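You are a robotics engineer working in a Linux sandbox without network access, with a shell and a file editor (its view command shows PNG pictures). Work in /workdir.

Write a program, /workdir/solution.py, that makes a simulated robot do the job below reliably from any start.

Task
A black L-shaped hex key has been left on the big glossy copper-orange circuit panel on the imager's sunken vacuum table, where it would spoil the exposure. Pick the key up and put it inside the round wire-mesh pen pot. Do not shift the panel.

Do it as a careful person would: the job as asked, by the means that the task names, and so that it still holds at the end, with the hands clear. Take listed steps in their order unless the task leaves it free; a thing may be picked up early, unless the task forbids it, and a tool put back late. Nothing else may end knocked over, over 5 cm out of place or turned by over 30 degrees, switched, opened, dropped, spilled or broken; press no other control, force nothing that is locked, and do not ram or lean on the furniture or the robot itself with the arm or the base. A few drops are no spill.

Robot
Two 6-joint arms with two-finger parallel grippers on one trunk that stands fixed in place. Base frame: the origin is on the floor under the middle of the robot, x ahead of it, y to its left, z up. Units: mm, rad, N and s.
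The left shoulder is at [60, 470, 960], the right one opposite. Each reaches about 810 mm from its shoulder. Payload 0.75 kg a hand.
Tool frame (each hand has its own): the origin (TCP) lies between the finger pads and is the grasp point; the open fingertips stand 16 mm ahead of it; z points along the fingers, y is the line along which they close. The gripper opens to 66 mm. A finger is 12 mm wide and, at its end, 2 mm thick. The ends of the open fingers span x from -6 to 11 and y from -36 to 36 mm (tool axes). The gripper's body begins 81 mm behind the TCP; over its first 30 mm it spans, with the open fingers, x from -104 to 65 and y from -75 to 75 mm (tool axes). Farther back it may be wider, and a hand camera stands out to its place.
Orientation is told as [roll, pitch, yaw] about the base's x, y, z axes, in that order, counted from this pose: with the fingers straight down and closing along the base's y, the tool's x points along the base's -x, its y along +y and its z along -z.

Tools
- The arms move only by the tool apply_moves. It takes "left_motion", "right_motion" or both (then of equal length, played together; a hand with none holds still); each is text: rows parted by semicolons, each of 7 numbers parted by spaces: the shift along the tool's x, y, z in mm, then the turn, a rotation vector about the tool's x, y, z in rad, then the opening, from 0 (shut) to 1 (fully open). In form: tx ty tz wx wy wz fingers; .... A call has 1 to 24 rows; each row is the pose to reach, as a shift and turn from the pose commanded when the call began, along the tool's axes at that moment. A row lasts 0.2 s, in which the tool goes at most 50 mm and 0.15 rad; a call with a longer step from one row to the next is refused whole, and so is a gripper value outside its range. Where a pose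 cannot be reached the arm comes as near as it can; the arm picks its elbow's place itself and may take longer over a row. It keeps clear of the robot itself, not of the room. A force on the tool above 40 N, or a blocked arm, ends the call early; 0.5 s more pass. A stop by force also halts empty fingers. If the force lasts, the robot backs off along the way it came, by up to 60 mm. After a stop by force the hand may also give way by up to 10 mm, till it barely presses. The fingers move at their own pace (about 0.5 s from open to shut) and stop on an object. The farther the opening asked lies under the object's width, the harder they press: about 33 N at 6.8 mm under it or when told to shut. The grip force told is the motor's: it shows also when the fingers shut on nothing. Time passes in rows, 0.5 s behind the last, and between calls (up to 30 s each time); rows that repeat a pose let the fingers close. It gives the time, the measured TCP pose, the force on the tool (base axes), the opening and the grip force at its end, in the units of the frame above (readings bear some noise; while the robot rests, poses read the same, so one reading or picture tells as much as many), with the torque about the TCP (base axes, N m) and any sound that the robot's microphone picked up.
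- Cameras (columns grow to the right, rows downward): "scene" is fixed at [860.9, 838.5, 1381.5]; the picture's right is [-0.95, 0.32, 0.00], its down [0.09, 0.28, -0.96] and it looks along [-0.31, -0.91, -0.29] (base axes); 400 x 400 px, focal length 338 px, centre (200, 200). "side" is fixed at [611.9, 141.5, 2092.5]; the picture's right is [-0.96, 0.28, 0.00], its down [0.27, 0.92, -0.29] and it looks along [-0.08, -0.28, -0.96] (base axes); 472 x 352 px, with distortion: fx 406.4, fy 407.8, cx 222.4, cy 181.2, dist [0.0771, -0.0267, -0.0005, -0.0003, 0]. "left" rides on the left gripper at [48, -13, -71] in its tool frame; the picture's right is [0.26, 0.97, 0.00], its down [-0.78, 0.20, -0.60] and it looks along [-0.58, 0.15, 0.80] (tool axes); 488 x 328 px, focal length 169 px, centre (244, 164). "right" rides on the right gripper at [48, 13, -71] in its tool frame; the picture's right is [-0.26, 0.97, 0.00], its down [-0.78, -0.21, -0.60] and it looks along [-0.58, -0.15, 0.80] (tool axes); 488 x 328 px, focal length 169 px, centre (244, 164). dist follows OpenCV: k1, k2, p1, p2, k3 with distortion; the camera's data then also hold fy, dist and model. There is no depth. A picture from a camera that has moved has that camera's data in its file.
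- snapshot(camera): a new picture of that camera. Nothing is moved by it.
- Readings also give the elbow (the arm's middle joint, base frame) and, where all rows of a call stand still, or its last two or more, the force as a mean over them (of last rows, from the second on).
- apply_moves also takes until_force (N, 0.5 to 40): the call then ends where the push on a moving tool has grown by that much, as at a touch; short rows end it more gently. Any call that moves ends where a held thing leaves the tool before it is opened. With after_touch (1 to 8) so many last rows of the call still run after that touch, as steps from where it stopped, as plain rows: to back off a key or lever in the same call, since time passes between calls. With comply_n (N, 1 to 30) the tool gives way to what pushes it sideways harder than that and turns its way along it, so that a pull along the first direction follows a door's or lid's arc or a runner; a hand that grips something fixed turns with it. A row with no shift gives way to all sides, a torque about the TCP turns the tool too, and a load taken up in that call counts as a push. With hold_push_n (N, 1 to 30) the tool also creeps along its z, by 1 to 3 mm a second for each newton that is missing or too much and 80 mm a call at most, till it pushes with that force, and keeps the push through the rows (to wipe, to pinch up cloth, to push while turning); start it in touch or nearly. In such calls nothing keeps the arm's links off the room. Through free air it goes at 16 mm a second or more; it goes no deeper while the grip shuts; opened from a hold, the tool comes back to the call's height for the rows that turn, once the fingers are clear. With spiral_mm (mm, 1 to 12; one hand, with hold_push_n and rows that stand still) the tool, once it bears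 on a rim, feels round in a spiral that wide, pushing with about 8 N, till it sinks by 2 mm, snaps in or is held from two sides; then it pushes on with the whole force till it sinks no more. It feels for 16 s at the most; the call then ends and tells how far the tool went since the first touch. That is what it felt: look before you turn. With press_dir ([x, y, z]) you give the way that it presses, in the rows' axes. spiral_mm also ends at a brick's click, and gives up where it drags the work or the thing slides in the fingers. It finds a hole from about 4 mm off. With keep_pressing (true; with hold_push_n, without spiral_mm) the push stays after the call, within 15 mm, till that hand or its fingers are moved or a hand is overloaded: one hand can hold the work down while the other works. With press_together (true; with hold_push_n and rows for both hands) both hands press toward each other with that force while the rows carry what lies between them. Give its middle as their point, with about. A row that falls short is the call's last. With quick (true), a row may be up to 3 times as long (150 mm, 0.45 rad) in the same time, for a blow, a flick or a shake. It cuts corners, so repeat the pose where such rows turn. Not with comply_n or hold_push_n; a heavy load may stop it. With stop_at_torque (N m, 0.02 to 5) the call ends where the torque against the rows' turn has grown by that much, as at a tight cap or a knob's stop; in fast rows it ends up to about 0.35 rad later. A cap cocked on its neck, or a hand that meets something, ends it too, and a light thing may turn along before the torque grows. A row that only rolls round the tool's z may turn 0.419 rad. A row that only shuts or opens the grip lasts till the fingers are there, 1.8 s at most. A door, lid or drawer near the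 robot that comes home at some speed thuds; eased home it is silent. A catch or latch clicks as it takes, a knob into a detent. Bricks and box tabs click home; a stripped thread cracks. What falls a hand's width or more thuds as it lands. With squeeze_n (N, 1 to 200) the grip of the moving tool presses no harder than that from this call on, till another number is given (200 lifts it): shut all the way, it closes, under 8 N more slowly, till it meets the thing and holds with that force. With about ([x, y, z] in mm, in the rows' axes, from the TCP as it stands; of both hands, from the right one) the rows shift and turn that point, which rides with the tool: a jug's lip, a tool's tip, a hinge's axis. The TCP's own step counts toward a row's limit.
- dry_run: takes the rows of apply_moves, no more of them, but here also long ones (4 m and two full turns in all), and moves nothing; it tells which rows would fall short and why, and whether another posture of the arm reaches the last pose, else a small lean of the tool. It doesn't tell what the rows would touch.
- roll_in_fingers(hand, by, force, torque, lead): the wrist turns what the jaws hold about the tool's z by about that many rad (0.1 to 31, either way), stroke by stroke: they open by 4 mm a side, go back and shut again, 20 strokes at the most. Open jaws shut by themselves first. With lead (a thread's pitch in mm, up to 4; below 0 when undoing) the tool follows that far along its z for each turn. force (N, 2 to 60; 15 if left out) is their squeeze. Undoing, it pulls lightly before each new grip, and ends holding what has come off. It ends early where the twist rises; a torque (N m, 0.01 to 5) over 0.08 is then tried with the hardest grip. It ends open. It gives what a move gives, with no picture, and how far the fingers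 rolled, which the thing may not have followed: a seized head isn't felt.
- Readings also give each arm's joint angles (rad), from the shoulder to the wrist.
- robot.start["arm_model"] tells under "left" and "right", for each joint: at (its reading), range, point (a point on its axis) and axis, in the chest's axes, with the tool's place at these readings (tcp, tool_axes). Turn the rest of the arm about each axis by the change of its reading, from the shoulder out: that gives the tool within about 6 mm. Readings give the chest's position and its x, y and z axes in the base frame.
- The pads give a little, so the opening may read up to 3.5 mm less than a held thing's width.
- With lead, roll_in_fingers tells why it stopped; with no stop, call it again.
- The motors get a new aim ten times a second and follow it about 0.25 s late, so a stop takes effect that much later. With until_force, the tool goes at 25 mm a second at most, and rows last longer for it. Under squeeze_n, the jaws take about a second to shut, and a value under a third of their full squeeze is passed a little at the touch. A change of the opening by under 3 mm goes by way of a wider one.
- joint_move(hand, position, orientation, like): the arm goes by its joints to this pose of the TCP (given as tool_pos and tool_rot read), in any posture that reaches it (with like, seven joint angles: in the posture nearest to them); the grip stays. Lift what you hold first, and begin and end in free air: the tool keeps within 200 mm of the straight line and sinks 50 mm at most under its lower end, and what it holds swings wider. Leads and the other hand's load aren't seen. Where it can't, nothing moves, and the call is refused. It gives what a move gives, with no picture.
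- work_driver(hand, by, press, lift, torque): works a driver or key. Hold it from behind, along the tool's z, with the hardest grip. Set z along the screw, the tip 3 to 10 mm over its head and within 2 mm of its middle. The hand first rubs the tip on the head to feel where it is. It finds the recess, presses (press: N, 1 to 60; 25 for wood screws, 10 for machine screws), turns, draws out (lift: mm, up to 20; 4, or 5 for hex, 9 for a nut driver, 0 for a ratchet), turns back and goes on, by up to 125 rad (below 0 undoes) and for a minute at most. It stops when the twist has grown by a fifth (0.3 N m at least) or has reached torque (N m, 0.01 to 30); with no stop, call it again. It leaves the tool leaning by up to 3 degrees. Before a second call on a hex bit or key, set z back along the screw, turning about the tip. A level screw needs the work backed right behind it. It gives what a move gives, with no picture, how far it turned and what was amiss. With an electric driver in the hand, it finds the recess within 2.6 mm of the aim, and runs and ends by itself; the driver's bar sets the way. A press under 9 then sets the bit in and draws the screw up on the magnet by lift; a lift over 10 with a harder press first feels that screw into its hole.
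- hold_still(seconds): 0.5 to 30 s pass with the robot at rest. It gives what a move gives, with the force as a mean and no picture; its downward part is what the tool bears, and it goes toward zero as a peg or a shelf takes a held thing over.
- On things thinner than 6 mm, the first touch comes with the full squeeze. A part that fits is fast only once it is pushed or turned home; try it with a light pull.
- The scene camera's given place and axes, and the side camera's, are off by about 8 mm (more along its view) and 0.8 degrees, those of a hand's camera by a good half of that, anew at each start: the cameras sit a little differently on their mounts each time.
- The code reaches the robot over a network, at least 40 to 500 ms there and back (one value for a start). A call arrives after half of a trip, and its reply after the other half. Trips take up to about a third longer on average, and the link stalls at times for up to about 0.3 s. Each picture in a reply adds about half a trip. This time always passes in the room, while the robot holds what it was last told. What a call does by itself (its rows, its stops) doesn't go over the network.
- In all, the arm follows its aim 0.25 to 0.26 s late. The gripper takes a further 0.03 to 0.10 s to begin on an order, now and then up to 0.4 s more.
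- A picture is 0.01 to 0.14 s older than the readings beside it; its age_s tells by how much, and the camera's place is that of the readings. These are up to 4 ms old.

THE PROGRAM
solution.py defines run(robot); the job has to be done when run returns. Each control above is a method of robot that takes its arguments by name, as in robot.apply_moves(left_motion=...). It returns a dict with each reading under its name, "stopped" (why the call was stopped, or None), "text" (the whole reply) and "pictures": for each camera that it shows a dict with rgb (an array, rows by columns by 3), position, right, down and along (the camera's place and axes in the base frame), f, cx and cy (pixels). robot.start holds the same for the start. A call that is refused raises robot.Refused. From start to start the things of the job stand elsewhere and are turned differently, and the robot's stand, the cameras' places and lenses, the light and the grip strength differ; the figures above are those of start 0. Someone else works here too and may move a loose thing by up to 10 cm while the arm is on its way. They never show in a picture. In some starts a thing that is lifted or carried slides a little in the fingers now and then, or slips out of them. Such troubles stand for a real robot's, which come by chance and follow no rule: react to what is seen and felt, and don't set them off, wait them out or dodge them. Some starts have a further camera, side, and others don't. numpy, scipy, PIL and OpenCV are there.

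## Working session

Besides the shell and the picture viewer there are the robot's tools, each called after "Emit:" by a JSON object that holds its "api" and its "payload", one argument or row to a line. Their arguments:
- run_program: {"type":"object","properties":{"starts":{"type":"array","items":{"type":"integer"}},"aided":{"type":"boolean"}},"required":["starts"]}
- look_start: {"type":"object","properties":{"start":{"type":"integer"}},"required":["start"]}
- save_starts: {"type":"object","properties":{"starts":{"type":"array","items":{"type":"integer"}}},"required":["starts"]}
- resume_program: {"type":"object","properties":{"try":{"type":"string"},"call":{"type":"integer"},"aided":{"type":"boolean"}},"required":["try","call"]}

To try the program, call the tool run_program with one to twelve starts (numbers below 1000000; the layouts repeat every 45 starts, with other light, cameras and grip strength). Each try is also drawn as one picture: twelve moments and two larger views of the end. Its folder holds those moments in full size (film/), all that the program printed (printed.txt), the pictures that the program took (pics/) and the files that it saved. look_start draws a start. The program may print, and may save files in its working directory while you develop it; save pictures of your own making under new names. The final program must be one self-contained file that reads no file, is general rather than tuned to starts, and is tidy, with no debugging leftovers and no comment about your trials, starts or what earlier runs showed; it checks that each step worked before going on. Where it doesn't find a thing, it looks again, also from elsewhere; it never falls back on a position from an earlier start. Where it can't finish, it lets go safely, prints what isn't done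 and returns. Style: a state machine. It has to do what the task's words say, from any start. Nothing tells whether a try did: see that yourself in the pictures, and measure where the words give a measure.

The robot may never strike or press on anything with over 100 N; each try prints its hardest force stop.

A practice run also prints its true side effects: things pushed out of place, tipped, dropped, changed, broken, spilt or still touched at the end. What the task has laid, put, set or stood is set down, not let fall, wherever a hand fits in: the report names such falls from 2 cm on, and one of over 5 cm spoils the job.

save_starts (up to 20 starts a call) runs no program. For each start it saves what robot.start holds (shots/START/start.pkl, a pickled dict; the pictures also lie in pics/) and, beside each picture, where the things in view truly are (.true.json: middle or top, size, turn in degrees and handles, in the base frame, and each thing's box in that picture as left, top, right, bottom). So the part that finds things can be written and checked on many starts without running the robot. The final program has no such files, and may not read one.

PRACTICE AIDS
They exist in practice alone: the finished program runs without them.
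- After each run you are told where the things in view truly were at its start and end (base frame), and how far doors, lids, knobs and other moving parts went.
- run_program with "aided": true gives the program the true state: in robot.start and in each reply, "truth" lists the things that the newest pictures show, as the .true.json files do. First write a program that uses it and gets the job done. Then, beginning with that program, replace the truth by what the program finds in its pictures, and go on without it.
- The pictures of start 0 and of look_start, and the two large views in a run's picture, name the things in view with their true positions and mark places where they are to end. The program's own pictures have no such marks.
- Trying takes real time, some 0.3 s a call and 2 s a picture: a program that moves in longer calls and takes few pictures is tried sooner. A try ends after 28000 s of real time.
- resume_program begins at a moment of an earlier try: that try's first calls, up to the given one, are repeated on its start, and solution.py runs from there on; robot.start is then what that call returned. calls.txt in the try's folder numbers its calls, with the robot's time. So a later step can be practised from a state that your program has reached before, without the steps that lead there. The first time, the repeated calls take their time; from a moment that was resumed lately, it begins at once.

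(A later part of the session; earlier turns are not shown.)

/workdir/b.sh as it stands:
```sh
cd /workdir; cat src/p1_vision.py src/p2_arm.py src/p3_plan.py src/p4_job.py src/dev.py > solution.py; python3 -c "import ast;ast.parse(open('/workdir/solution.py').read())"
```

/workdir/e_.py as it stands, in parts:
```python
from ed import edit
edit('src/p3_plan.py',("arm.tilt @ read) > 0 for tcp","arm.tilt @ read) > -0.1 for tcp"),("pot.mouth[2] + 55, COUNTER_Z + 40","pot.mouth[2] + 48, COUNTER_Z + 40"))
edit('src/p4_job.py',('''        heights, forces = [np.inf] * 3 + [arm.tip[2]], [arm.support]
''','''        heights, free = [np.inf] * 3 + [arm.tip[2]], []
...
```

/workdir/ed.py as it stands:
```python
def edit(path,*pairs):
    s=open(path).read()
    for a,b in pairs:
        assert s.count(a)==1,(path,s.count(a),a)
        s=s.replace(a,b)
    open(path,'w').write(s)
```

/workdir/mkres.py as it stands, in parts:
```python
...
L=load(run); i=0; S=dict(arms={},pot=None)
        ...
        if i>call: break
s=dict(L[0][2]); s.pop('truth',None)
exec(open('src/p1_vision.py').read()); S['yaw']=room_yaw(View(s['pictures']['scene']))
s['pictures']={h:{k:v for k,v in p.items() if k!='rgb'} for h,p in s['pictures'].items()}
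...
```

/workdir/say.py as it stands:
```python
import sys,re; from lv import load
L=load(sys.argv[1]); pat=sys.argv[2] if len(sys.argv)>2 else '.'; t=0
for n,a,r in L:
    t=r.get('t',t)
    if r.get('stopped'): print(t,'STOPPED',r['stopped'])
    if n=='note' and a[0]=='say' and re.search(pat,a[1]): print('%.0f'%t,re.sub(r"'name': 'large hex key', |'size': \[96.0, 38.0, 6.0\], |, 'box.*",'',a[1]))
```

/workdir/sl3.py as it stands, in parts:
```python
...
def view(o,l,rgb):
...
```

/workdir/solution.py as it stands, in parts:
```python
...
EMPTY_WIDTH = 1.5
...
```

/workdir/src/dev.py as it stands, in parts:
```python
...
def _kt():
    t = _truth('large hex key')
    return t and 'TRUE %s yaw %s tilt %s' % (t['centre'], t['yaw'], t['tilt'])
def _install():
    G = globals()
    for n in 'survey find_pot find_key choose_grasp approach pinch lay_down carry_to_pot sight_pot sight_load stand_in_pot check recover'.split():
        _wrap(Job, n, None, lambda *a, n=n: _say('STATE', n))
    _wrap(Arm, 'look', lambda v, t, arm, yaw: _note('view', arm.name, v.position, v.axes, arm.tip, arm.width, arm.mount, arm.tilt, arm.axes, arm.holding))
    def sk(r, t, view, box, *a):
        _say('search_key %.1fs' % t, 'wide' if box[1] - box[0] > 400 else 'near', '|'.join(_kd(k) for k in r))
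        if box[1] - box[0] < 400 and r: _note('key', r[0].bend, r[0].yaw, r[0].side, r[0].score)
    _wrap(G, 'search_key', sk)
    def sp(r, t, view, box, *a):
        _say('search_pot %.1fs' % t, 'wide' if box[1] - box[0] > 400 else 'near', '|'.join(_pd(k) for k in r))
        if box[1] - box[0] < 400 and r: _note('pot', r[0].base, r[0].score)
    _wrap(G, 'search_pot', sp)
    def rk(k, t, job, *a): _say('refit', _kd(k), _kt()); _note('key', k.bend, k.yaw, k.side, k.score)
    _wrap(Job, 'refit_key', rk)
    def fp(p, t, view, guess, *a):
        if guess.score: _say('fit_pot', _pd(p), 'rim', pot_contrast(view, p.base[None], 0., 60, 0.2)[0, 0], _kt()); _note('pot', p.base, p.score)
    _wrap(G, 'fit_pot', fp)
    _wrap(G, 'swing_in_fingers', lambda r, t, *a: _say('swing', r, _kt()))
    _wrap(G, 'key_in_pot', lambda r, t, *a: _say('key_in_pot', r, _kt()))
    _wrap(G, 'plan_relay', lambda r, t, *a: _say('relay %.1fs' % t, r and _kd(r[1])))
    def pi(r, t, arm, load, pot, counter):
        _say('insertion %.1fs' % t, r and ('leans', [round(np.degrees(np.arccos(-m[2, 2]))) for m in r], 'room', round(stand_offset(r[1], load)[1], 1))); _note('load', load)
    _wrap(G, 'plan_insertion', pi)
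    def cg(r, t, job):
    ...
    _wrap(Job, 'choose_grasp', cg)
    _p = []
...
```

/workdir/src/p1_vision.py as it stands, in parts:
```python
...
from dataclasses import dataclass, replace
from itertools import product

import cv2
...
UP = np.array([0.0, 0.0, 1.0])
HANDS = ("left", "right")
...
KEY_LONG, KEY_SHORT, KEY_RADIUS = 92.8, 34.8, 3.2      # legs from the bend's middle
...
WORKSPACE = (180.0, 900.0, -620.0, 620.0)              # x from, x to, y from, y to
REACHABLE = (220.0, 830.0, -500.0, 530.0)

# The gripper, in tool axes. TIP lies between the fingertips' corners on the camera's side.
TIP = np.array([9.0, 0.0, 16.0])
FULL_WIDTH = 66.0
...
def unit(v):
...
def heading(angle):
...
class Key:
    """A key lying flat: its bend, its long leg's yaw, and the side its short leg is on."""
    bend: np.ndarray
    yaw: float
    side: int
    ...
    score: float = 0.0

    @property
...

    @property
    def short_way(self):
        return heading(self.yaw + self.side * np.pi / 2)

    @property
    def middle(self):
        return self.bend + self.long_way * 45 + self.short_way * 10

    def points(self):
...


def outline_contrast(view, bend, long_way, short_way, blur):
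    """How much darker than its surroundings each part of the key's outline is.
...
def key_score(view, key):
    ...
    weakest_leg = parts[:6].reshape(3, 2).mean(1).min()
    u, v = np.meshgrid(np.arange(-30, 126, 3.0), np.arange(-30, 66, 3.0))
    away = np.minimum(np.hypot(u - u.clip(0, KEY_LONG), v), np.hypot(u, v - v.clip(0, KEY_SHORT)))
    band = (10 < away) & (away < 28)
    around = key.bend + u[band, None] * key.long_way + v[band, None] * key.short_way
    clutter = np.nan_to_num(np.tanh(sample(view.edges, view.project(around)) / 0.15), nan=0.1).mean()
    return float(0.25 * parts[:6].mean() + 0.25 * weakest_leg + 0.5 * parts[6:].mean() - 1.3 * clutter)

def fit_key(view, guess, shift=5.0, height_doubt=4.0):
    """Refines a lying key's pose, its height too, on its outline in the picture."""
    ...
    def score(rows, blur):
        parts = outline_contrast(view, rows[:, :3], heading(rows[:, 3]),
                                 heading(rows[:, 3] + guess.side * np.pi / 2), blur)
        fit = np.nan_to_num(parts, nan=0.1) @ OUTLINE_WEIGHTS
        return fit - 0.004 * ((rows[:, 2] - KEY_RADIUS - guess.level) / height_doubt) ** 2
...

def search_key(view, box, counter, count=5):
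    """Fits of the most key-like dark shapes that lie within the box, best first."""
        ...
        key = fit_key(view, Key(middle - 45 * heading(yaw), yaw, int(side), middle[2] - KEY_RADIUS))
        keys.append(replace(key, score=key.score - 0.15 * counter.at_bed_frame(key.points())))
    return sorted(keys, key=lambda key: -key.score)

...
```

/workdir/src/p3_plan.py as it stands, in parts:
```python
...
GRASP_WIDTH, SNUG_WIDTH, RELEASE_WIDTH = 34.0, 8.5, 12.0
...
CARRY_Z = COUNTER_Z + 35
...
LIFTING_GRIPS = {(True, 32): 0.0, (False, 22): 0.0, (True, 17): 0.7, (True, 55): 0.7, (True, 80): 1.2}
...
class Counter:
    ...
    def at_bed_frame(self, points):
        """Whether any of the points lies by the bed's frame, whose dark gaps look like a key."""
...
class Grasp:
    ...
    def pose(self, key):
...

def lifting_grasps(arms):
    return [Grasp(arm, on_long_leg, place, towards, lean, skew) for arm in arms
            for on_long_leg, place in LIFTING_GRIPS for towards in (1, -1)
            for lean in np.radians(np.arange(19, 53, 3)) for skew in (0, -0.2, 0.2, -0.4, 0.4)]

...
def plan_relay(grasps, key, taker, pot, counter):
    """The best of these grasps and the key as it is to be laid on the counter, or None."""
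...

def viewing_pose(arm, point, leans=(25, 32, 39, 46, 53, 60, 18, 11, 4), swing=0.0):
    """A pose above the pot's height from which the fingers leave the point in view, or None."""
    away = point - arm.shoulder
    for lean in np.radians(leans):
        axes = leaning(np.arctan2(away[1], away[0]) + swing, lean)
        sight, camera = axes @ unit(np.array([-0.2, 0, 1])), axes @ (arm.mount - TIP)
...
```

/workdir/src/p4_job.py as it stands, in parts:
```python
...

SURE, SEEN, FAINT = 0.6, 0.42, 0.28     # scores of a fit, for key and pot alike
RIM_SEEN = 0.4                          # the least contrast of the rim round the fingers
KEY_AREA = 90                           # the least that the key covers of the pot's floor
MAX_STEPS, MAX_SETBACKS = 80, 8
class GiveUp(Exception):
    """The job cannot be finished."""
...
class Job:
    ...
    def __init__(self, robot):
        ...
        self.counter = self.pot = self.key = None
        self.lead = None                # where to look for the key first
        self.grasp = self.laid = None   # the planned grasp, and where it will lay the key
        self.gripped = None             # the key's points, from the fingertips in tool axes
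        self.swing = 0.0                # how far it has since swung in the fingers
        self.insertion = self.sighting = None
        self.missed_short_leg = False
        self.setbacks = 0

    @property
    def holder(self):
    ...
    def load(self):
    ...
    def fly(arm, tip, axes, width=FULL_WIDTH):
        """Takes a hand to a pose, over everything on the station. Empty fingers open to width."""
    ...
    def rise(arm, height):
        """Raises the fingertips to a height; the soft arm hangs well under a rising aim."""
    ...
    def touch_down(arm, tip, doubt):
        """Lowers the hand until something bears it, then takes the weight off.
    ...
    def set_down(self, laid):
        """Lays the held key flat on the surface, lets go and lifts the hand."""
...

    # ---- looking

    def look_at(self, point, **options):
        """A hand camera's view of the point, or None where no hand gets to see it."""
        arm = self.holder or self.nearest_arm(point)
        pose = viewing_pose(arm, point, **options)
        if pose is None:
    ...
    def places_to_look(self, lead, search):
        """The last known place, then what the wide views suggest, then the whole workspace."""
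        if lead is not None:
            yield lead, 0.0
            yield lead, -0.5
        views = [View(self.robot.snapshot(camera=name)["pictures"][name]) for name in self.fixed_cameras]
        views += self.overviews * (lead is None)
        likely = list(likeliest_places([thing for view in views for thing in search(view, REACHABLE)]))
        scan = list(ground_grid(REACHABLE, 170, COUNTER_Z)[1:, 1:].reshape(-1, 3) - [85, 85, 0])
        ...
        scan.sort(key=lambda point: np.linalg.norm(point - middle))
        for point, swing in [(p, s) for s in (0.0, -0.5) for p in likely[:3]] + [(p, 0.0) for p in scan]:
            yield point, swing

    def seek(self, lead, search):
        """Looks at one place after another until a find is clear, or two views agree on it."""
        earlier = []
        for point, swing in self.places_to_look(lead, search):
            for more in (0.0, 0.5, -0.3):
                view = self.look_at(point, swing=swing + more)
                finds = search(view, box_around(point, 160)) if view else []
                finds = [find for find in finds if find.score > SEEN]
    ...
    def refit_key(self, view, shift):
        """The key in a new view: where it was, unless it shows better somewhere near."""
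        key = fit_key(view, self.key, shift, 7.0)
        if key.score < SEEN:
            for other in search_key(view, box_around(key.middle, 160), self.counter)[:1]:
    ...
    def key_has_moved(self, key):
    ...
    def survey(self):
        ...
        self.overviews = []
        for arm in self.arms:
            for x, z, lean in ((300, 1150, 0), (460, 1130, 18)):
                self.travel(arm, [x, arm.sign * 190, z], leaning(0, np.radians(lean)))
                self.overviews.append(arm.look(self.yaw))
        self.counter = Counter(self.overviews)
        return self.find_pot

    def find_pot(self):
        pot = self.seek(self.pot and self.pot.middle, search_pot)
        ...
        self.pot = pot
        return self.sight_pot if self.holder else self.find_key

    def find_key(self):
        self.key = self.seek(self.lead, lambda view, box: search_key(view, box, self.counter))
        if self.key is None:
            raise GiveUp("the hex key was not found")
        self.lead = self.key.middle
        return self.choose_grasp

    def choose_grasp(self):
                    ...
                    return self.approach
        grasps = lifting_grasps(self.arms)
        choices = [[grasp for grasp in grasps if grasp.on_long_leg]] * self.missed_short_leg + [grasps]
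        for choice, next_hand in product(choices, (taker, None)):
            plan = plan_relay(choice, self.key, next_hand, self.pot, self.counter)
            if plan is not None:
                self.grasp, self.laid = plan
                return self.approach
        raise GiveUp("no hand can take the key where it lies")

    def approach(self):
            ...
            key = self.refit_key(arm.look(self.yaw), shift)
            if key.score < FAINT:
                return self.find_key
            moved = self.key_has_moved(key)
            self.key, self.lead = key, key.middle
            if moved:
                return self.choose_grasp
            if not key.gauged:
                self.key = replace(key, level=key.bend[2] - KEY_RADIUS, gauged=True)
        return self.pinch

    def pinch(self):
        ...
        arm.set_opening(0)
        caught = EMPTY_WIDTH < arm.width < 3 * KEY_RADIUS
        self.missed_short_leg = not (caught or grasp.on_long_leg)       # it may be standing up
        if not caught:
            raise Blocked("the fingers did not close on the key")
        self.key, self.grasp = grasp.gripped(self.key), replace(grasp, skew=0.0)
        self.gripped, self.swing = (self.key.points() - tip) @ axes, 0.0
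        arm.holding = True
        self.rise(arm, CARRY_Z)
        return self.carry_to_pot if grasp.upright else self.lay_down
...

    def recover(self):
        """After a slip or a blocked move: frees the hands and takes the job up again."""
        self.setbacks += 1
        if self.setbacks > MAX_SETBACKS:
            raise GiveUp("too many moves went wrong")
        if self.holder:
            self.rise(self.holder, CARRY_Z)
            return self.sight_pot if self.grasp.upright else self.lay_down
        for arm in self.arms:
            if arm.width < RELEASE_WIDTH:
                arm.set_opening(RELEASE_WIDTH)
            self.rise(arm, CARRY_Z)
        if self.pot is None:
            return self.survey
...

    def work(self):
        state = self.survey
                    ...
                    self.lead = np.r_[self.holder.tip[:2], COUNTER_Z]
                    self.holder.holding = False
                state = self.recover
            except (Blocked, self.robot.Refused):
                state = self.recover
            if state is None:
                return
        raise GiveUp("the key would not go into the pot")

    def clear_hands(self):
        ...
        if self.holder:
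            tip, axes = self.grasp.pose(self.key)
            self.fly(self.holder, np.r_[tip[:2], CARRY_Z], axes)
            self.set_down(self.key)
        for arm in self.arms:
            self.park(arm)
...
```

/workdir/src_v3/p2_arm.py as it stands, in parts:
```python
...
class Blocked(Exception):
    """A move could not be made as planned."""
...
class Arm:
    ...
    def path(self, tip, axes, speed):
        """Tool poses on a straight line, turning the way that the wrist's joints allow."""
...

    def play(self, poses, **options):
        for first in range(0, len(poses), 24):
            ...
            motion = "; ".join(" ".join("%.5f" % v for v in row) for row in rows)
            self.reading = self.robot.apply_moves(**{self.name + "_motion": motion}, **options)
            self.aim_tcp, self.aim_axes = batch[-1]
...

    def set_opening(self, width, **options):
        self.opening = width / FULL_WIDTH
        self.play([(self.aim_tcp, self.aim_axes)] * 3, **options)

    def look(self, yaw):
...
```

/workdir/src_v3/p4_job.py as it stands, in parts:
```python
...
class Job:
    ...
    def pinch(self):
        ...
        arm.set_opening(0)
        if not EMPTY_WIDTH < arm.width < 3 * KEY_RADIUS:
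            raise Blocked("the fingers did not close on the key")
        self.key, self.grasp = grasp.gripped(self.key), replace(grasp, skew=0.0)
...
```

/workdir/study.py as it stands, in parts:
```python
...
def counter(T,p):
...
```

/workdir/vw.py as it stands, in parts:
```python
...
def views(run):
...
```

```bash
cd /workdir && python3 - <<'EOF'
from ed import edit
edit('src/p1_vision.py',
('''    """A key lying flat: its bend, its long leg's yaw, and the side its short leg is on."""''',
 '''    """A resting key: its bend, its long leg's yaw, and the side its short leg is on.

    Side 0 is a key that has landed on a flat of its long leg, with the short leg straight up.
    """'''),
("""        return heading(self.yaw + self.side * np.pi / 2)
""","""        return heading(self.yaw + np.pi / 2) * self.side + UP * (self.side == 0)
"""),
("""        return self.bend + self.long_way * 45 + self.short_way * 10
""","""        return self.bend + self.long_way * 45 + self.short_way * [10, 10, 0]
"""),
("""    u, v = np.meshgrid(np.arange(-30, 126, 3.0), np.arange(-30, 66, 3.0))
    away = np.minimum(np.hypot(u - u.clip(0, KEY_LONG), v), np.hypot(u, v - v.clip(0, KEY_SHORT)))
    band = (10 < away) & (away < 28)
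    around = key.bend + u[band, None] * key.long_way + v[band, None] * key.short_way
""","""    u, v = np.meshgrid(np.arange(-30, 126, 3.0), np.arange(-63, 66, 3.0))
    away = np.minimum(np.hypot(u - u.clip(0, KEY_LONG), v),
                      np.hypot(u, v - v.clip(*sorted([0, KEY_SHORT * key.side]))))
    band = (10 < away) & (away < 28)
    around = key.bend + u[band, None] * key.long_way + v[band, None] * heading(key.yaw + np.pi / 2)
"""),
("""        parts = outline_contrast(view, rows[:, :3], heading(rows[:, 3]),
                                 heading(rows[:, 3] + guess.side * np.pi / 2), blur)
""","""        keys = Key(rows[:, :3], rows[:, 3], guess.side)
        parts = outline_contrast(view, keys.bend, keys.long_way, keys.short_way, blur)
"""))
EOF
cat > st.py <<'EOF'
import sys,glob,os,pickle; from vw import *
out=[]
for run in sys.argv[2:]:
  for d in sorted(glob.glob('runs/'+run)):
    run=os.path.basename(d)
    for e in views(run):
        ks=[m for m in e['marks'] if m[0]=='key']; tr=e['truth'].get('large hex key')
        if not ks or not tr or e['cam'] not in HANDS or e.get('holding'): continue
        k=Key(ks[-1][1],ks[-1][2],ks[-1][3])
        if np.linalg.norm((k.middle-tr['centre'])[:2])>35: continue
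        k.level=k.bend[2]-KEY_RADIUS if tr['tilt']!=90 else tr['centre'][2]-19; v=e['v']
        f=fit_key(v,k,5,5); ray=k.bend-v.position; b=k.bend+ray/ray[2]*(k.level+KEY_RADIUS-k.bend[2])
        s=fit_key(v,replace(k,side=0,bend=b),5,5)
        out.append((run,round(e['t']),tr['tilt']==90,round(f.score,2),round(s.score,2),round(np.linalg.norm(ray)),round(np.degrees(np.arccos(unit(ray*[1,1,0])@k.long_way))),s.bend.round(),round(np.degrees(s.yaw))))
pickle.dump(out,open(sys.argv[1],'wb'))
EOF
export OMP_NUM_THREADS=1; timeout 570 python3 st.py s0.pkl '020_start6' '022*' '012*' & timeout 570 python3 st.py s1.pkl '013*' '020_start2*' '020_start1*' '010*'; wait
python3 - <<'EOF'
import pickle,numpy as np
o=pickle.load(open('s0.pkl','rb'))+pickle.load(open('s1.pkl','rb'))
F=[x for x in o if not x[2]]; S=[x for x in o if x[2]]
print(len(F),len(S)); print('flat: standing minus flat',np.percentile([x[4]-x[3] for x in F],[5,50,90,97,100]))
for x in sorted(F,key=lambda x:x[3]-x[4])[:8]: print(x)
print(' '.join('%.2f/%.2f(%d,%d)'%x[3:7] for x in S))
EOF
```

```text
513 114
flat: standing minus flat [-0.56 -0.25 -0.05  0.    0.08]
('010_start4', 68, False, 0.43, 0.51, 131, 103, array([ 589., -203.,  872.]), 90)
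('012_start11', 78, False, 0.3, 0.35, 292, 150, array([ 441., -133.,  867.]), 275)
('020_start26', 98, False, 0.82, 0.86, 154, 8, array([300.,  36., 899.]), 89)
('010_start8', 71, False, 0.49, 0.53, 121, 98, array([ 601., -112.,  865.]), 88)
('013_start24', 66, False, 0.39, 0.43, 114, 97, array([ 610., -177.,  856.]), 88)
('012_start17', 119, False, 0.44, 0.47, 108, 107, array([ 629., -238.,  875.]), 91)
('012_start20', 62, False, 0.54, 0.56, 111, 103, array([ 587., -118.,  874.]), 90)
('012_start16', 70, False, 0.62, 0.63, 192, 90, array([ 676., -182.,  858.]), 89)
0.29/0.72(277,60) 0.75/0.74(289,83) 0.72/0.77(165,103) 0.60/0.73(118,101) 0.61/0.71(116,100) 0.44/0.72(78,103) 0.33/0.71(265,62) 0.79/0.77(266,95) 0.76/0.77(172,98) 0.61/0.73(118,102) 0.58/0.70(117,102) 0.40/0.72(80,105) 0.79/0.77(269,94) 0.74/0.76(165,101) 0.61/0.75(118,103) 0.55/0.71(117,103) 0.49/0.74(78,99) 0.28/0.70(260,59) 0.79/0.77(270,94) 0.74/0.76(172,101) 0.58/0.72(116,101) 0.56/0.72(117,104) 0.49/0.70(79,99) 0.78/0.77(268,94) 0.74/0.74(161,100) 0.59/0.74(115,104) 0.55/0.74(114,103) 0.52/0.74(80,103) 0.32/0.70(261,60) 0.77/0.76(271,93) 0.72/0.74(168,102) 0.58/0.74(113,101) 0.60/0.74(116,104) 0.52/0.73(81,102) 0.40/0.71(270,55) 0.77/0.76(268,94) 0.62/0.73(193,101) 0.50/0.68(121,101) 0.36/0.56(120,105) 0.36/0.51(180,103) 0.58/0.73(114,104) 0.62/0.70(118,105) 0.48/0.67(85,109) 0.27/0.69(261,56) 0.78/0.76(270,92) 0.69/0.74(160,103) 0.57/0.74(116,104) 0.62/0.73(116,105) 0.47/0.66(83,106) 0.30/0.71(271,65) 0.74/0.76(278,97) 0.76/0.77(176,97) 0.61/0.71(119,103) 0.57/0.73(115,99) 0.39/0.69(76,99) 0.34/0.70(264,61) 0.78/0.77(267,95) 0.34/0.61(166,11) 0.43/0.53(105,1) 0.27/0.56(84,20) 0.77/0.78(259,98) 0.33/0.60(142,13) 0.42/0.51(111,7) 0.42/0.58(108,2) 0.27/0.65(53,20) 0.31/0.68(242,54) 0.73/0.78(261,80) 0.41/0.55(163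,11) 0.33/0.47(105,11) 0.26/0.42(117,19) 0.33/0.67(245,55) 0.74/0.77(261,85) 0.73/0.75(168,102) 0.59/0.73(116,98) 0.54/0.71(116,104) 0.45/0.75(78,99) 0.42/0.32(303,150) 0.77/0.77(272,84) 0.43/0.56(161,9) 0.33/0.46(107,12) 0.25/0.45(101,10) 0.34/0.67(248,55) 0.74/0.76(261,83) 0.42/0.55(165,11) 0.29/0.47(102,10) 0.25/0.40(94,10) 0.33/0.68(251,47) 0.72/0.75(262,83) 0.41/0.60(161,10) 0.33/0.43(108,11) 0.23/0.41(101,10) 0.32/0.67(251,48) 0.74/0.77(262,83) 0.38/0.57(152,11) 0.31/0.43(105,11) 0.27/0.41(120,20) 0.34/0.69(246,51) 0.74/0.77(266,81) 0.43/0.56(161,9) 0.31/0.44(106,11) 0.29/0.39(97,10) 0.74/0.76(264,83) 0.40/0.53(167,11) 0.33/0.44(104,12) 0.29/0.45(120,19) 0.28/0.40(72,15) 0.44/0.85(147,9) 0.38/0.83(237,179) 0.40/0.86(198,177) 0.39/0.81(200,177) 0.41/0.83(257,176) 0.39/0.83(200,177) 0.40/0.81(197,177) 0.36/0.50(168,177)
```

```bash
cd /workdir && python3 - <<'EOF'
from ed import edit
edit('src/p1_vision.py',
('''def search_key(view, box, counter, count=5):''','''def best_posture(view, key, counter):
    """The key, unless it fits clearly better with its short leg up instead of flat, or the reverse."""
    level, ray = float(counter.level(key.middle)), key.bend - view.position
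    bend = key.bend + ray / ray[2] * (level + KEY_RADIUS - key.bend[2])
    others = [fit_key(view, Key(bend, key.yaw, side, level)) for side in ((0,) if key.side else (-1, 1))]
    other = max(others, key=lambda fit: fit.score)
    return other if other.score > max(key.score + 0.1, SEEN) else key


def search_key(view, box, counter, count=5):'''),
("""        keys.append(replace(key, score=key.score - 0.15 * counter.at_bed_frame(key.points())))
""","""        key = best_posture(view, key, counter)
        doubt = 0.15 * counter.at_bed_frame(key.points()) + 0.08 * (key.side == 0)
        keys.append(replace(key, score=key.score - doubt))
"""),
("""REACHABLE = (220.0, 830.0, -500.0, 530.0)
""","""REACHABLE = (220.0, 830.0, -500.0, 530.0)
SURE, SEEN, FAINT = 0.6, 0.42, 0.28                    # scores of a fit, for key and pot alike
"""),
("from itertools import product\n",""))
edit('src/p3_plan.py',
("""def lifting_grasps(arms):""","""def lifting_grasps(arms, key):"""),
("""            for on_long_leg, place in LIFTING_GRIPS for towards in (1, -1)
""","""            for on_long_leg, place in LIFTING_GRIPS if on_long_leg or key.side for towards in (1, -1)
"""))
edit('src/p4_job.py',
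("""SURE, SEEN, FAINT = 0.6, 0.42, 0.28     # scores of a fit, for key and pot alike
""",""),
("""        self.missed_short_leg = False
""","""        self.missed_pot = False         # whether this hold has missed the pot's mouth before
"""),
("""        grasps = lifting_grasps(self.arms)
        choices = [[grasp for grasp in grasps if grasp.on_long_leg]] * self.missed_short_leg + [grasps]
        for choice, next_hand in product(choices, (taker, None)):
            plan = plan_relay(choice, self.key, next_hand, self.pot, self.counter)
""","""        grasps = lifting_grasps(self.arms, self.key)
        for next_hand in (taker, None):
            plan = plan_relay(grasps, self.key, next_hand, self.pot, self.counter)
"""),
("""        caught = EMPTY_WIDTH < arm.width < 3 * KEY_RADIUS
        self.missed_short_leg = not (caught or grasp.on_long_leg)       # it may be standing up
        if not caught:
""","""        if not EMPTY_WIDTH < arm.width < 3 * KEY_RADIUS:
"""),
("""        arm.holding = True
""","""        arm.holding, self.missed_pot = True, False
"""),
("""        key = fit_key(view, self.key, shift, 7.0)
""","""        key = best_posture(view, fit_key(view, self.key, shift, 7.0), self.counter)
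"""),
("""            return self.sight_pot
        self.touch_down(arm, pot.base""","""            missed_before, self.missed_pot = self.missed_pot, True
            return self.put_back if missed_before else self.sight_pot
        self.touch_down(arm, pot.base"""),
('''    def recover(self):
        """After a slip or a blocked move: frees the hands and takes the job up again."""
        self.setbacks += 1
        if self.setbacks > MAX_SETBACKS:
            raise GiveUp("too many moves went wrong")
''','''    def put_back(self):
        """Lays the key where it was taken, to be gripped afresh."""
        self.return_key()
        self.count_setback(4)
        return self.find_pot

    def recover(self):
        """After a slip or a blocked move: frees the hands and takes the job up again."""
        self.count_setback(1)
'''),
('''    def work(self):''','''    # ---- running

    def count_setback(self, weight):
        self.setbacks += weight
        if self.setbacks > MAX_SETBACKS:
            raise GiveUp("too many moves went wrong")

    def work(self):'''),
("""            tip, axes = self.grasp.pose(self.key)
            self.fly(self.holder, np.r_[tip[:2], CARRY_Z], axes)
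            self.set_down(self.key)
""","""            self.return_key()
"""),
("""    # ---- looking
""","""    def return_key(self):
        tip, axes = self.grasp.pose(self.key)
        self.fly(self.holder, np.r_[tip[:2], CARRY_Z], axes)
        self.set_down(self.key)

    # ---- looking
"""))
edit('src/dev.py',("check recover","check put_back recover"))
EOF
sed -i 's/lifting_grasps(arms)/lifting_grasps(arms,kk)/g' mc2.py mc3.py mc4.py; python3 mkres.py 020_start6 67 find_key; python3 -m pyflakes solution.py 2>&1 | head
```

```text
python3.13: No module named pyflakes
```

Emit:
{"api": "resume_program", "payload": {
  "try": "020_start6",
  "call": 67,
  "aided": true
}}

```text
start 6: the program ran to its end; ended at 460 s after 226 calls; force stops 0; side effects: none; picture: runs/023_start6/film.png
truly, at the start (base frame, mm): large hex key middle [547.0, -199.0, 878.0], turned -90.0 degrees; pen pot middle [472.0, 134.0, 949.0], turned 71.0 degrees; circuit panel middle [691.0, -329.0, 874.0], turned -90.0 degrees
truly, at the end (base frame, mm): large hex key middle [441.0, -161.0, 878.0], turned -94.0 degrees; pen pot middle [472.0, 134.0, 949.0], turned 71.0 degrees; circuit panel middle [691.0, -329.0, 874.0], turned -90.0 degrees; cordless mouse middle [398.0, -770.0, 920.0], turned -96.0 degrees; hard mouse mat middle [405.0, -797.0, 901.0], turned -89.0 degrees; vacuum switch middle [300.0, -720.0, 801.0], turned to 0.0 degrees (shut 0.0, open 90.0)
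truly, parts that move: vacuum table slides from 0 (shut) to 760 (open) mm: 0 at the start, 0 to 0 on the way, 0 at the end; vacuum switch turns from 0 (shut) to 90 (open) degrees: 0 at the start, 0 to 0 on the way, 0 at the end
Not done: the hex key is not in the pen pot; no hand can take the key where it lies.
```

```bash
cd /workdir && python3 say.py 023_start6 | grep -v "STATE approach\|STATE pinch\|STATE choose" | cut -c1-170 | head -70
```

```text
106 STATE find_key
113 search_key 1.1s near [ 624. -228.  877.] 75 +0 s0.64|[644.  -6. 877.] 286 -1 s0.34|[607.  -5. 871.] 261 -1 s0.21|[ 643. -120.  877.] 3 -1 s0.20|[635. -16. 877.] 174 +
113 relay 1.3s [ 390. -180.  903.] 105 +0 s0.00
113 grasp right L32 1 49 0 False comfort 0.95
123 refit [ 631. -227.  881.] 76 +0 s0.64 TRUE [636.0, -183.0, 894.0] yaw -104.0 tilt 90
126 refit [ 631. -229.  882.] 67 +0 s0.58 TRUE [636.0, -183.0, 894.0] yaw -104.0 tilt 90
127 refit [ 631. -230.  882.] 58 +0 s0.44 TRUE [636.0, -183.0, 894.0] yaw -104.0 tilt 90
139 touched [1.5 1.1 1.4] F [1.0, 0.6, 3.3]
139 search_key 1.3s near [ 629. -235.  880.] 72 +0 s0.41|[ 643. -165.  869.] 338 -1 s0.35|[808. -13. 878.] 194 +1 s0.20|[ 654. -188.  871.] 240 +1 s0.09|[540.  15. 857.] 
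139 refit [ 629. -235.  881.] 61 +0 s0.10 TRUE [636.0, -183.0, 894.0] yaw -104.0 tilt 90
149 lifted [-0.6  1.6  0.2]
154 STATE lay_down
158.2 STOPPED stopped in row 19 (right hand): the held thing left the tool; the commanded pose is now the measured one
158 EXC lay_down Slipped()
158 STATE recover
160 STATE find_key
166 search_key 1.3s near [ 431. -206.  877.] 269 +1 s0.27|[509.  -3. 875.] 289 -1 s0.26|[554.  -6. 874.] 185 +1 s0.10|[498.  33. 875.] 245 +1 s-0.13|[527.  11. 882.] 262 
171 search_key 1.3s near [ 432. -207.  877.] 269 +1 s0.21|[432.  -8. 874.] 273 +1 s0.09|[ 431. -207.  877.] 86 -1 s0.06|[421.  23. 899.] 264 +1 s-0.06|[416. -10. 878.] 35
171 search_key 2.7s wide [ 436. -199.  878.] 262 +1 s0.10|[ 428. -200.  877.] 86 -1 s0.02|[456. -49. 904.] 170 +1 s-0.00|[437. -19. 878.] 263 +1 s-0.16|[428. -40. 878.] 2
171 search_key 2.9s wide [ 408. -196.  877.] 84 -1 s0.29|[414.  -4. 877.] 3 +1 s0.00|[417.  27. 877.] 263 +1 s-0.10|[413.  47. 876.] 1 -1 s-0.10|[414.  29. 877.] 354 -1 s
182 search_key 1.3s near [ 431. -205.  873.] 270 +1 s0.26|[527.  -5. 877.] 287 -1 s0.20|[ 431. -108.  873.] 1 -1 s-0.04|[508.  27. 876.] 253 +1 s-0.15|[541.  27. 875.] 27
187 search_key 1.2s near [ 429. -204.  877.] 89 -1 s0.32|[ 602. -129.  876.] 214 +1 s0.15|[ 429. -207.  879.] 269 +1 s0.13|[ 464. -203.  872.] 269 -1 s0.11|[438. -85. 872
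195 search_key 1.3s near [433.  35. 868.] 360 -1 s0.13|[432.  14. 878.] 2 -1 s0.12|[430.  38. 875.] 270 -1 s0.07|[472.  18. 880.] 358 -1 s-0.06|[571.  12. 877.] 4 -1 s-0.
204 search_key 1.2s near [ 416. -205.  899.] 268 +1 s0.20|[ 438. -207.  869.] 267 +1 s0.19|[433.  -9. 873.] 270 +1 s0.19|[417.  15. 903.] 265 +1 s0.03|[415.  -7. 876.] 35
208 search_key 1.3s near [ 431. -208.  874.] 269 +1 s0.26|[ 412. -212.  901.] 270 +1 s0.24|[ 430. -213.  878.] 111 -1 s0.00|[ 413. -334.  903.] 92 +1 s-0.00|[ 389. -221. 
218 search_key 1.1s near [425.  18. 877.] 267 +1 s0.44|[422.  15. 869.] 357 -1 s0.28|[425. -83. 874.] 270 +1 s0.26|[424.  -1. 875.] 267 +0 s0.25|[421. -12. 874.] 4 -1 s0.
227 search_key 1.3s near [428. -11. 879.] 359 +1 s0.23|[434.  23. 871.] 266 +1 s0.08|[430.  49. 875.] 356 -1 s0.07|[429.  21. 871.] 3 -1 s0.04|[431.  46. 878.] 266 +1 s0.
232 search_key 1.2s near [423.  -6. 873.] 357 +1 s0.30|[425.  51. 873.] 357 -1 s0.18|[423.  21. 872.] 3 -1 s0.15|[426.  58. 866.] 270 +1 s0.14|[423.  17. 876.] 270 +1 s0.
237 search_key 1.2s near [ 432. -254.  880.] 87 -1 s0.05|[421.  15. 904.] 105 -1 s-0.03|[445.  -8. 876.] 93 -1 s-0.04|[447.  56. 874.] 266 +1 s-0.14|[453.  -0. 874.] 240 
242 search_key 1.3s near [ 424. -203.  876.] 87 -1 s0.66|[ 426. -151.  880.] 359 +1 s0.22|[ 428. -112.  875.] 2 -1 s0.18|[ 642. -118.  873.] 211 +1 s0.11|[ 425. -206.  87
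242 relay 1.3s [ 350. -170.  903.] 87 -1 s0.00
242 grasp right S22 -1 19 -0.2 False comfort 0.74
255 search_key 1.3s near [ 420. -203.  873.] 267 +1 s0.29|[ 416. -206.  875.] 96 -1 s0.09|[424. -15. 884.] 355 -1 s0.06|[419. -10. 878.] 269 +1 s0.03|[559. -21. 880.] 174
255 refit [ 409. -203.  866.] 93 -1 s0.31 TRUE [441.0, -161.0, 878.0] yaw -94.0 tilt 0
255 relay 1.5s [ 350. -190.  903.] 93 -1 s0.00
255 grasp right S22 -1 19 0 False comfort 0.25
266 search_key 1.2s near [415.  -8. 877.] 357 +1 s0.37|[ 423. -205.  880.] 267 +1 s0.34|[ 271. -126.  892.] 277 +1 s0.33|[ 416. -205.  878.] 91 -1 s0.16|[416. -95. 880.] 
266 refit [ 418. -205.  882.] 90 -1 s0.32 TRUE [441.0, -161.0, 878.0] yaw -94.0 tilt 0
270 search_key 1.2s near [ 422. -205.  879.] 272 +1 s0.34|[ 424. -262.  878.] 267 +1 s0.14|[418.  -8. 876.] 272 +1 s0.12|[423. -82. 869.] 269 +1 s0.10|[ 422. -207.  886.]
270 refit [ 424. -205.  884.] 91 -1 s0.13 TRUE [441.0, -161.0, 878.0] yaw -94.0 tilt 0
270 STATE find_key
283 search_key 1.2s near [ 427. -207.  883.] 269 +1 s0.31|[ 426. -114.  882.] 270 +1 s0.29|[432. -20. 883.] 5 +1 s0.17|[ 430. -166.  876.] 2 +1 s0.10|[ 431. -109.  874.] 
288 search_key 1.2s near [ 429. -209.  876.] 272 +1 s0.20|[ 411. -207.  902.] 272 +1 s0.17|[438.  18. 874.] 265 +1 s0.09|[427.  19. 903.] 259 +1 s0.01|[417. -14. 874.] 3 
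288 search_key 3.0s wide [ 436. -201.  877.] 262 +1 s0.11|[ 429. -199.  878.] 86 -1 s0.03|[456. -49. 904.] 170 +1 s-0.01|[382. -58. 901.] 119 -1 s-0.06|[429. -38. 878.] 2
288 search_key 3.0s wide [ 409. -197.  877.] 84 -1 s0.21|[414.  -4. 877.] 3 +1 s0.01|[413.  47. 876.] 1 -1 s-0.06|[417.  27. 877.] 263 +1 s-0.10|[414.  29. 878.] 354 -1 s
300 search_key 1.2s near [530.  -5. 877.] 285 -1 s0.23|[ 429. -206.  876.] 271 +1 s0.22|[522. -10. 875.] 279 +1 s0.09|[470. -15. 875.] 6 -1 s0.05|[549.  13. 881.] 261 -1 
304 search_key 1.3s near [ 430. -203.  874.] 88 -1 s0.28|[ 603. -134.  876.] 212 +1 s0.16|[ 462. -209.  879.] 266 -1 s0.09|[ 429. -208.  880.] 270 +1 s0.09|[438. -88. 873
313 search_key 1.2s near [432.  15. 874.] 357 -1 s0.22|[494.  95. 896.] 336 +1 s0.18|[486.  13. 878.] 3 -1 s-0.09|[641.  16. 877.] 182 +1 s-0.11|[584.  17. 878.] 183 +1 s
321 search_key 1.2s near [ 431. -208.  877.] 268 +1 s0.24|[433.  -8. 872.] 270 +1 s0.17|[434.  15. 878.] 265 +1 s0.05|[416.  14. 905.] 264 +1 s0.02|[415. -16. 875.] 4 -1 
326 search_key 1.3s near [ 432. -207.  874.] 270 +1 s0.26|[ 410. -213.  904.] 271 +1 s0.25|[ 414. -334.  902.] 92 +1 s0.03|[ 430. -213.  878.] 110 -1 s0.00|[ 388. -220.  
335 search_key 1.0s near [426.  18. 877.] 266 +1 s0.38|[421. -59. 876.] 273 +0 s0.33|[422.  -3. 884.] 3 -1 s0.27|[425.  -4. 877.] 267 +1 s0.23|[422.  15. 870.] 358 -1 s0.
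344 search_key 1.1s near [ 425. -203.  875.] 88 -1 s0.66|[ 426. -152.  881.] 357 +1 s0.21|[ 428. -114.  876.] 2 -1 s0.17|[ 642. -118.  873.] 210 +1 s0.09|[ 423. -178.  87
344 relay 1.0s [ 350. -170.  903.] 88 -1 s0.00
344 grasp right S22 -1 19 -0.2 False comfort 0.71
357 search_key 1.1s near [ 420. -203.  874.] 266 +1 s0.27|[413.  -3. 873.] 359 +1 s0.22|[ 410. -198.  875.] 347 +1 s0.18|[ 413. -205.  872.] 92 -1 s0.08|[556. -10. 876.] 
357 refit [ 411. -204.  869.] 92 -1 s0.22 TRUE [441.0, -161.0, 878.0] yaw -94.0 tilt 0
357 STATE find_key
369 search_key 1.1s near [ 428. -114.  881.] 270 +1 s0.25|[ 429. -206.  878.] 270 +1 s0.16|[586.  -6. 875.] 185 +1 s-0.04|[ 431. -112.  874.] 2 -1 s-0.04|[568.  12. 881.]
374 search_key 1.1s near [433.  -8. 871.] 269 +1 s0.21|[ 428. -207.  880.] 269 +1 s0.19|[430. -14. 875.] 2 -1 s0.14|[433.  16. 876.] 267 +1 s0.11|[415.  12. 904.] 267 +1 
374 search_key 2.5s wide [ 436. -200.  877.] 262 +1 s0.11|[ 428. -199.  877.] 86 -1 s0.01|[456. -49. 904.] 170 +1 s-0.00|[437. -19. 878.] 262 +1 s-0.17|[428. -39. 878.] 2
374 search_key 2.7s wide [ 408. -198.  877.] 84 -1 s0.21|[414.  -4. 877.] 3 +1 s-0.00|[413.  47. 876.] 1 -1 s-0.07|[417.  27. 877.] 263 +1 s-0.10|[414.  29. 877.] 354 -1 
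384 search_key 1.1s near [ 433. -205.  872.] 270 +1 s0.29|[532.  -5. 876.] 286 -1 s0.21|[ 431. -109.  875.] 2 -1 s0.00|[474. -16. 876.] 6 +1 s-0.07|[551.  14. 880.] 264 -
389 search_key 1.1s near [ 430. -204.  876.] 89 -1 s0.28|[ 605. -125.  874.] 215 +1 s0.07|[ 463. -208.  876.] 265 -1 s0.04|[431. -76. 875.] 270 +1 s0.04|[ 432. -337.  873
394 search_key 1.1s near [436.  -8. 870.] 269 +1 s0.20|[ 435. -207.  872.] 268 +1 s0.20|[437.  17. 876.] 264 +1 s0.03|[427.  22. 900.] 259 +1 s0.01|[417. -11. 879.] 355 -
398 search_key 1.1s near [ 430. -208.  874.] 271 +1 s0.24|[ 413. -212.  900.] 271 +1 s0.21|[ 463. -206.  877.] 277 -1 s0.09|[ 431. -213.  877.] 110 -1 s0.03|[ 403. -215. 
403 search_key 1.2s near [423.  -8. 874.] 358 +1 s0.31|[423.  19. 874.] 2 -1 s0.10|[423.  21. 873.] 270 +1 s0.10|[429.  47. 875.] 266 +1 s0.03|[577.  13. 879.] 176 +1 s-0
408 search_key 1.1s near [ 425. -203.  875.] 88 -1 s0.65|[ 425. -159.  881.] 1 +1 s0.19|[ 428. -117.  880.] 1 -1 s0.18|[ 428. -183.  874.] 3 +1 s0.17|[ 633. -123.  873.] 
408 relay 1.1s [ 350. -170.  903.] 88 -1 s0.00
408 grasp right S22 -1 19 -0.2 False comfort 0.71
421 search_key 1.1s near [ 422. -204.  878.] 269 +1 s0.34|[ 413. -204.  870.] 93 -1 s0.10|[418.  19. 881.] 273 +1 s0.08|[423. -13. 881.] 355 -1 s0.07|[554.  -9. 875.] 180
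```

```bash
cd /workdir && python3 calls.py 023_start6 149 160 | cut -c1-200; python3 vw.py 023_start6:120:140 023_start6:165:172 023_start6:186:188 023_start6:241:271
```

```text
149.0 r 2 [-6.8 -0.  -5.5] tcp [ 645.  -205.8  896.9] w 9.1 ff 0.2 F [-3.5, 0.6, 2.5]   ([649.0, -187.0, 894.0], -123.0, 90)
    lifted [-0.6  1.6  0.2]
150.4 r 3 [0. 0. 0.] tcp [ 644.9 -205.8  896.9] w 4.9 ff 21.4 F [11.1, 2.5, 3.7]   ([648.0, -187.0, 894.0], -123.0, 89)
152.8 r 9 [-54.6  -0.4 -43.8] tcp [ 640.2 -207.8  937.9] w 4.9 ff 20.8 F [-1.8, -0.7, -9.3]   ([644.0, -190.0, 932.0], -123.0, 88)
153.8 r 2 [-13.5  -0.1 -10.8] tcp [ 640.7 -207.8  954.8] w 4.9 ff 20.9 F [-1.7, 0.1, -9.4]   ([645.0, -191.0, 949.0], -123.0, 88)
    STATE lay_down
158.2 r 19 [ 59.7 245.2 -76.7] tcp [ 395.9 -159.9  972.1] w 0.0 ff 15.9 F [-11.0, -4.7, -1.7] stopped in row 19 (right hand): the held thing left the tool; the commanded pose is now the measured one  
    EXC lay_down Slipped()
    STATE recover
159.6 r 3 [0. 0. 0.] tcp [ 397.5 -159.7  973.1] w 12.0 ff 0.1 F [-11.2, -4.0, 0.2]   ([441.0, -161.0, 878.0], -94.0, 0)
    STATE find_key
```

View /workdir/v/a.png

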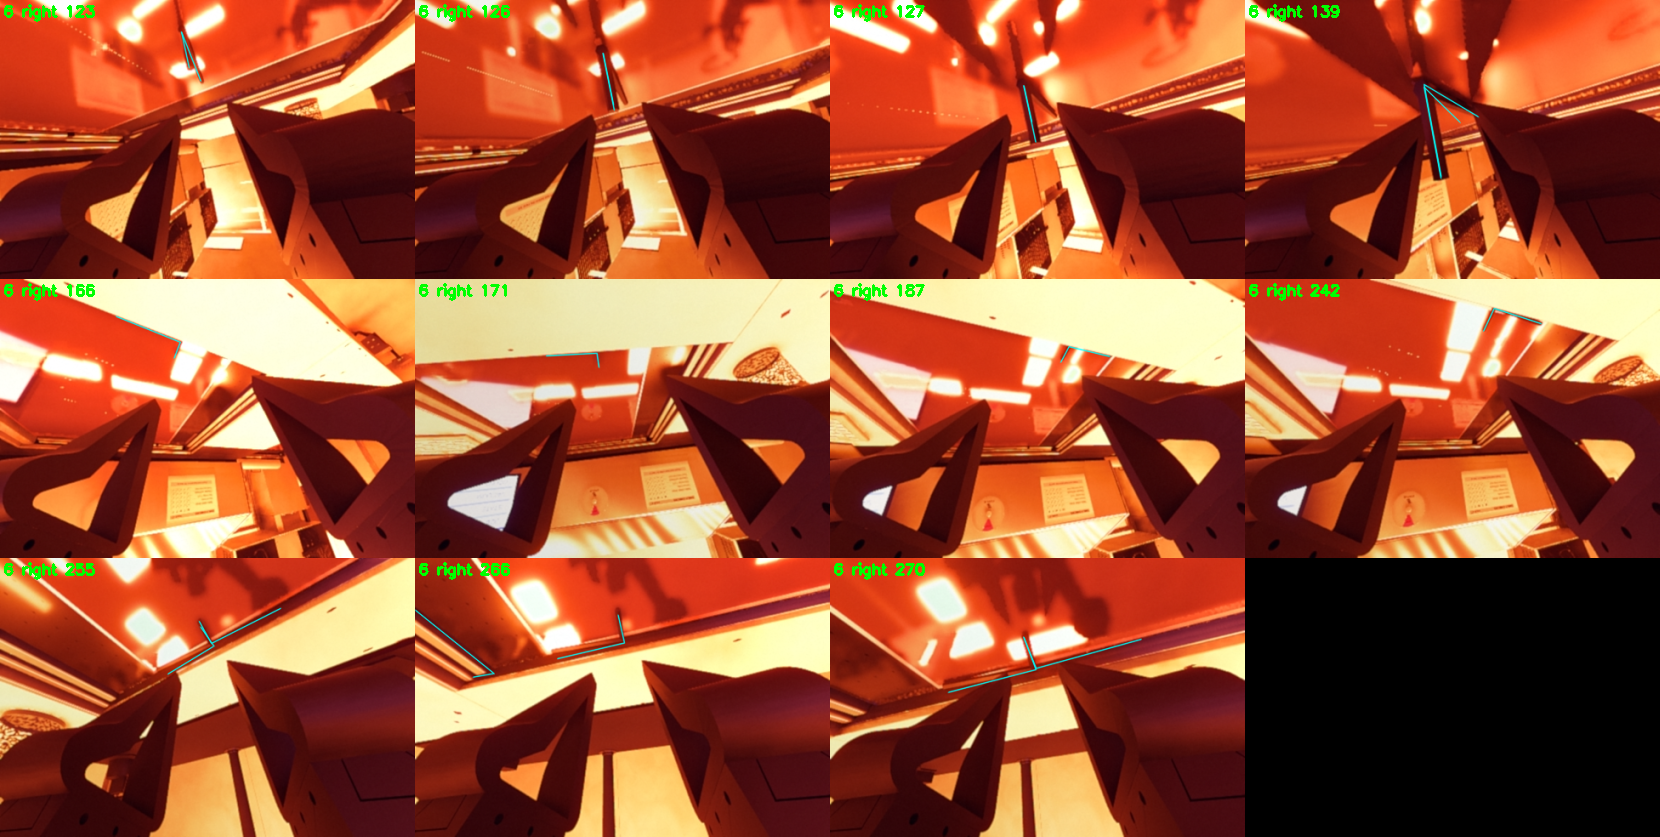

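```bash
cd /workdir && python3 - <<'EOF'
from ed import edit
edit('src/p3_plan.py',
('''def viewing_pose(arm, point, leans=(25, 32, 39, 46, 53, 60, 18, 11, 4), swing=0.0):
    """A pose above the pot's height from which the fingers leave the point in view, or None."""
    away = point - arm.shoulder
    for lean in np.radians(leans):
''','''def viewing_pose(arm, point, swing, steep):
    """A pose above the pot's height from which the fingers leave the point in view, or None."""
    away = point - arm.shoulder
    leans = np.radians([25, 32, 39, 46, 53, 60, 18, 11, 4])
    for lean in np.sort(leans) if steep else leans:
'''))
edit('src/p4_job.py',
("""    def look_at(self, point, **options):""","""    def look_at(self, point, swing, steep):"""),
("viewing_pose(arm, point, **options)","viewing_pose(arm, point, swing, steep)"),
('''        """The last known place, then what the wide views suggest, then the whole workspace."""
        if lead is not None:
            yield lead, 0.0
            yield lead, -0.5
''','''        """The last known place, then what the wide views suggest, then the whole workspace.

        Likely places are looked at twice: aslant, then steeply, which sees behind edges.
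        """
        if lead is not None:
            yield from ((lead, False), (lead, True))
'''),
("""        for point, swing in [(p, s) for s in (0.0, -0.5) for p in likely[:3]] + [(p, 0.0) for p in scan]:
            yield point, swing
""","""        yield from ((point, steep) for steep in (False, True) for point in likely[:3])
        yield from ((point, True) for point in scan)
"""),
("""        for point, swing in self.places_to_look(lead, search):
            for more in (0.0, 0.5, -0.3):
                view = self.look_at(point, swing=swing + more)
""","""        for point, steep in self.places_to_look(lead, search):
            for swing in (0.0, 0.5, -0.3):
                view = self.look_at(point, swing - 0.5 * steep, steep)
"""),
("""        self.key = self.seek(self.lead, lambda view, box: search_key(view, box, self.counter))
        if self.key is None:
            raise GiveUp("the hex key was not found")
        self.lead = self.key.middle
""","""        key = self.seek(self.lead, lambda view, box: search_key(view, box, self.counter))
        if key is None:
            raise GiveUp("the hex key was not found")
        self.confirmed = self.key is not None and not self.key_has_moved(key)
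        self.key, self.lead = key, key.middle
"""),
("""        self.lead = None                # where to look for the key first
""","""        self.lead = None                # where to look for the key first
        self.confirmed = False          # whether a new search found it where it had seemed lost
"""),
("""        raise GiveUp("no hand can take the key where it lies")""","""        raise Blocked("no hand can take the key where it lies")"""),
("""            if key.score < FAINT:
                return self.find_key
            moved = self.key_has_moved(key)
            self.key""","""            moved = self.key_has_moved(key)
            if key.score < (SEEN if moved else FAINT):
                if not self.confirmed:
                    return self.find_key
                if moved:
                    continue
            self.key"""),
("""        arm.holding, self.missed_pot = True, False
""","""        arm.holding, self.confirmed, self.missed_pot = True, False, False
"""),
("""        self.count_setback(4)
""","""        self.count_setback("the key missed the pot's mouth", 4)
"""),
("""        self.count_setback(1)
""",""),
('''    def count_setback(self, weight):
        self.setbacks += weight
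        if self.setbacks > MAX_SETBACKS:
            raise GiveUp("too many moves went wrong")
''','''    def count_setback(self, reason, weight=1):
        self.setbacks += weight
        if self.setbacks > MAX_SETBACKS:
            raise GiveUp(reason)
'''),
("""                    self.holder.holding = False
                state = self.recover
            except (Blocked, self.robot.Refused):
                state = self.recover
""","""                    self.holder.holding = False
                self.count_setback("the key keeps slipping from the fingers")
                state = self.recover
            except (Blocked, self.robot.Refused) as trouble:
                self.count_setback(trouble)
                state = self.recover
"""))
EOF
grep -n " 15[89]\.[0-9] s" runs/023_start6/calls.txt; head -3 runs/023_start6/calls.txt; sed -n 66,72p runs/023_start6/calls.txt
```

```text
110:110 158.2 s apply_moves
111:111 159.6 s apply_moves
1 2.6 s apply_moves
2 4.0 s apply_moves
3 4.1 s snapshot
66 103.0 s apply_moves
67 104.4 s apply_moves
68 105.5 s hold_still
69 106.9 s apply_moves
70 108.3 s apply_moves
71 109.7 s apply_moves
72 112.4 s apply_moves
```

```bash
cd /workdir && python3 - <<'EOF'
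from ed import edit
edit('src/p4_job.py',
("""                self.count_setback("the key keeps slipping from the fingers")
                state = self.recover
            except (Blocked, self.robot.Refused) as trouble:
                self.count_setback(trouble)
                state = self.recover
""","""                state, self.trouble = self.recover, "the key keeps slipping from the fingers"
            except (Blocked, self.robot.Refused) as trouble:
                state, self.trouble = self.recover, str(trouble)
"""),
("""        if self.holder:
            self.rise(self.holder, CARRY_Z)
            return self.sight_pot if self.grasp.upright else self.lay_down
        for arm in self.arms:
            if arm.width < RELEASE_WIDTH:
                arm.set_opening(RELEASE_WIDTH)
            self.rise(arm, CARRY_Z)
""","""        for arm in self.arms:
            if not arm.holding and arm.opening * FULL_WIDTH < RELEASE_WIDTH:
                arm.set_opening(max(arm.width + 6, RELEASE_WIDTH))
            self.rise(arm, CARRY_Z)
        self.count_setback(self.trouble)
        if self.holder:
            return self.sight_pot if self.grasp.upright else self.lay_down
"""),
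("""        self.setbacks = 0
""","""        self.setbacks, self.trouble = 0, None
"""))
edit('src/p2_arm.py',("""    def set_opening(self, width, **options):
        self.opening = width / FULL_WIDTH
        self.play([(self.aim_tcp, self.aim_axes)] * 3, **options)
""","""    def set_opening(self, width):
        self.opening = min(width / FULL_WIDTH, 1.0)
        self.play([(self.aim_tcp, self.aim_axes)] * 3)
"""),("def play(self, poses, **options):","def play(self, poses):"),(": motion}, **options)",": motion})"))
edit('mkres.py',("s=dict(L[0][2])","if len(sys.argv)>4: S['key']=(np.array(eval(sys.argv[4]),float),0.,1)\ns=dict(L[0][2])"))
EOF
python3 mkres.py 020_start6 67 find_key 351,-170,900
```

```text
(no output)
```

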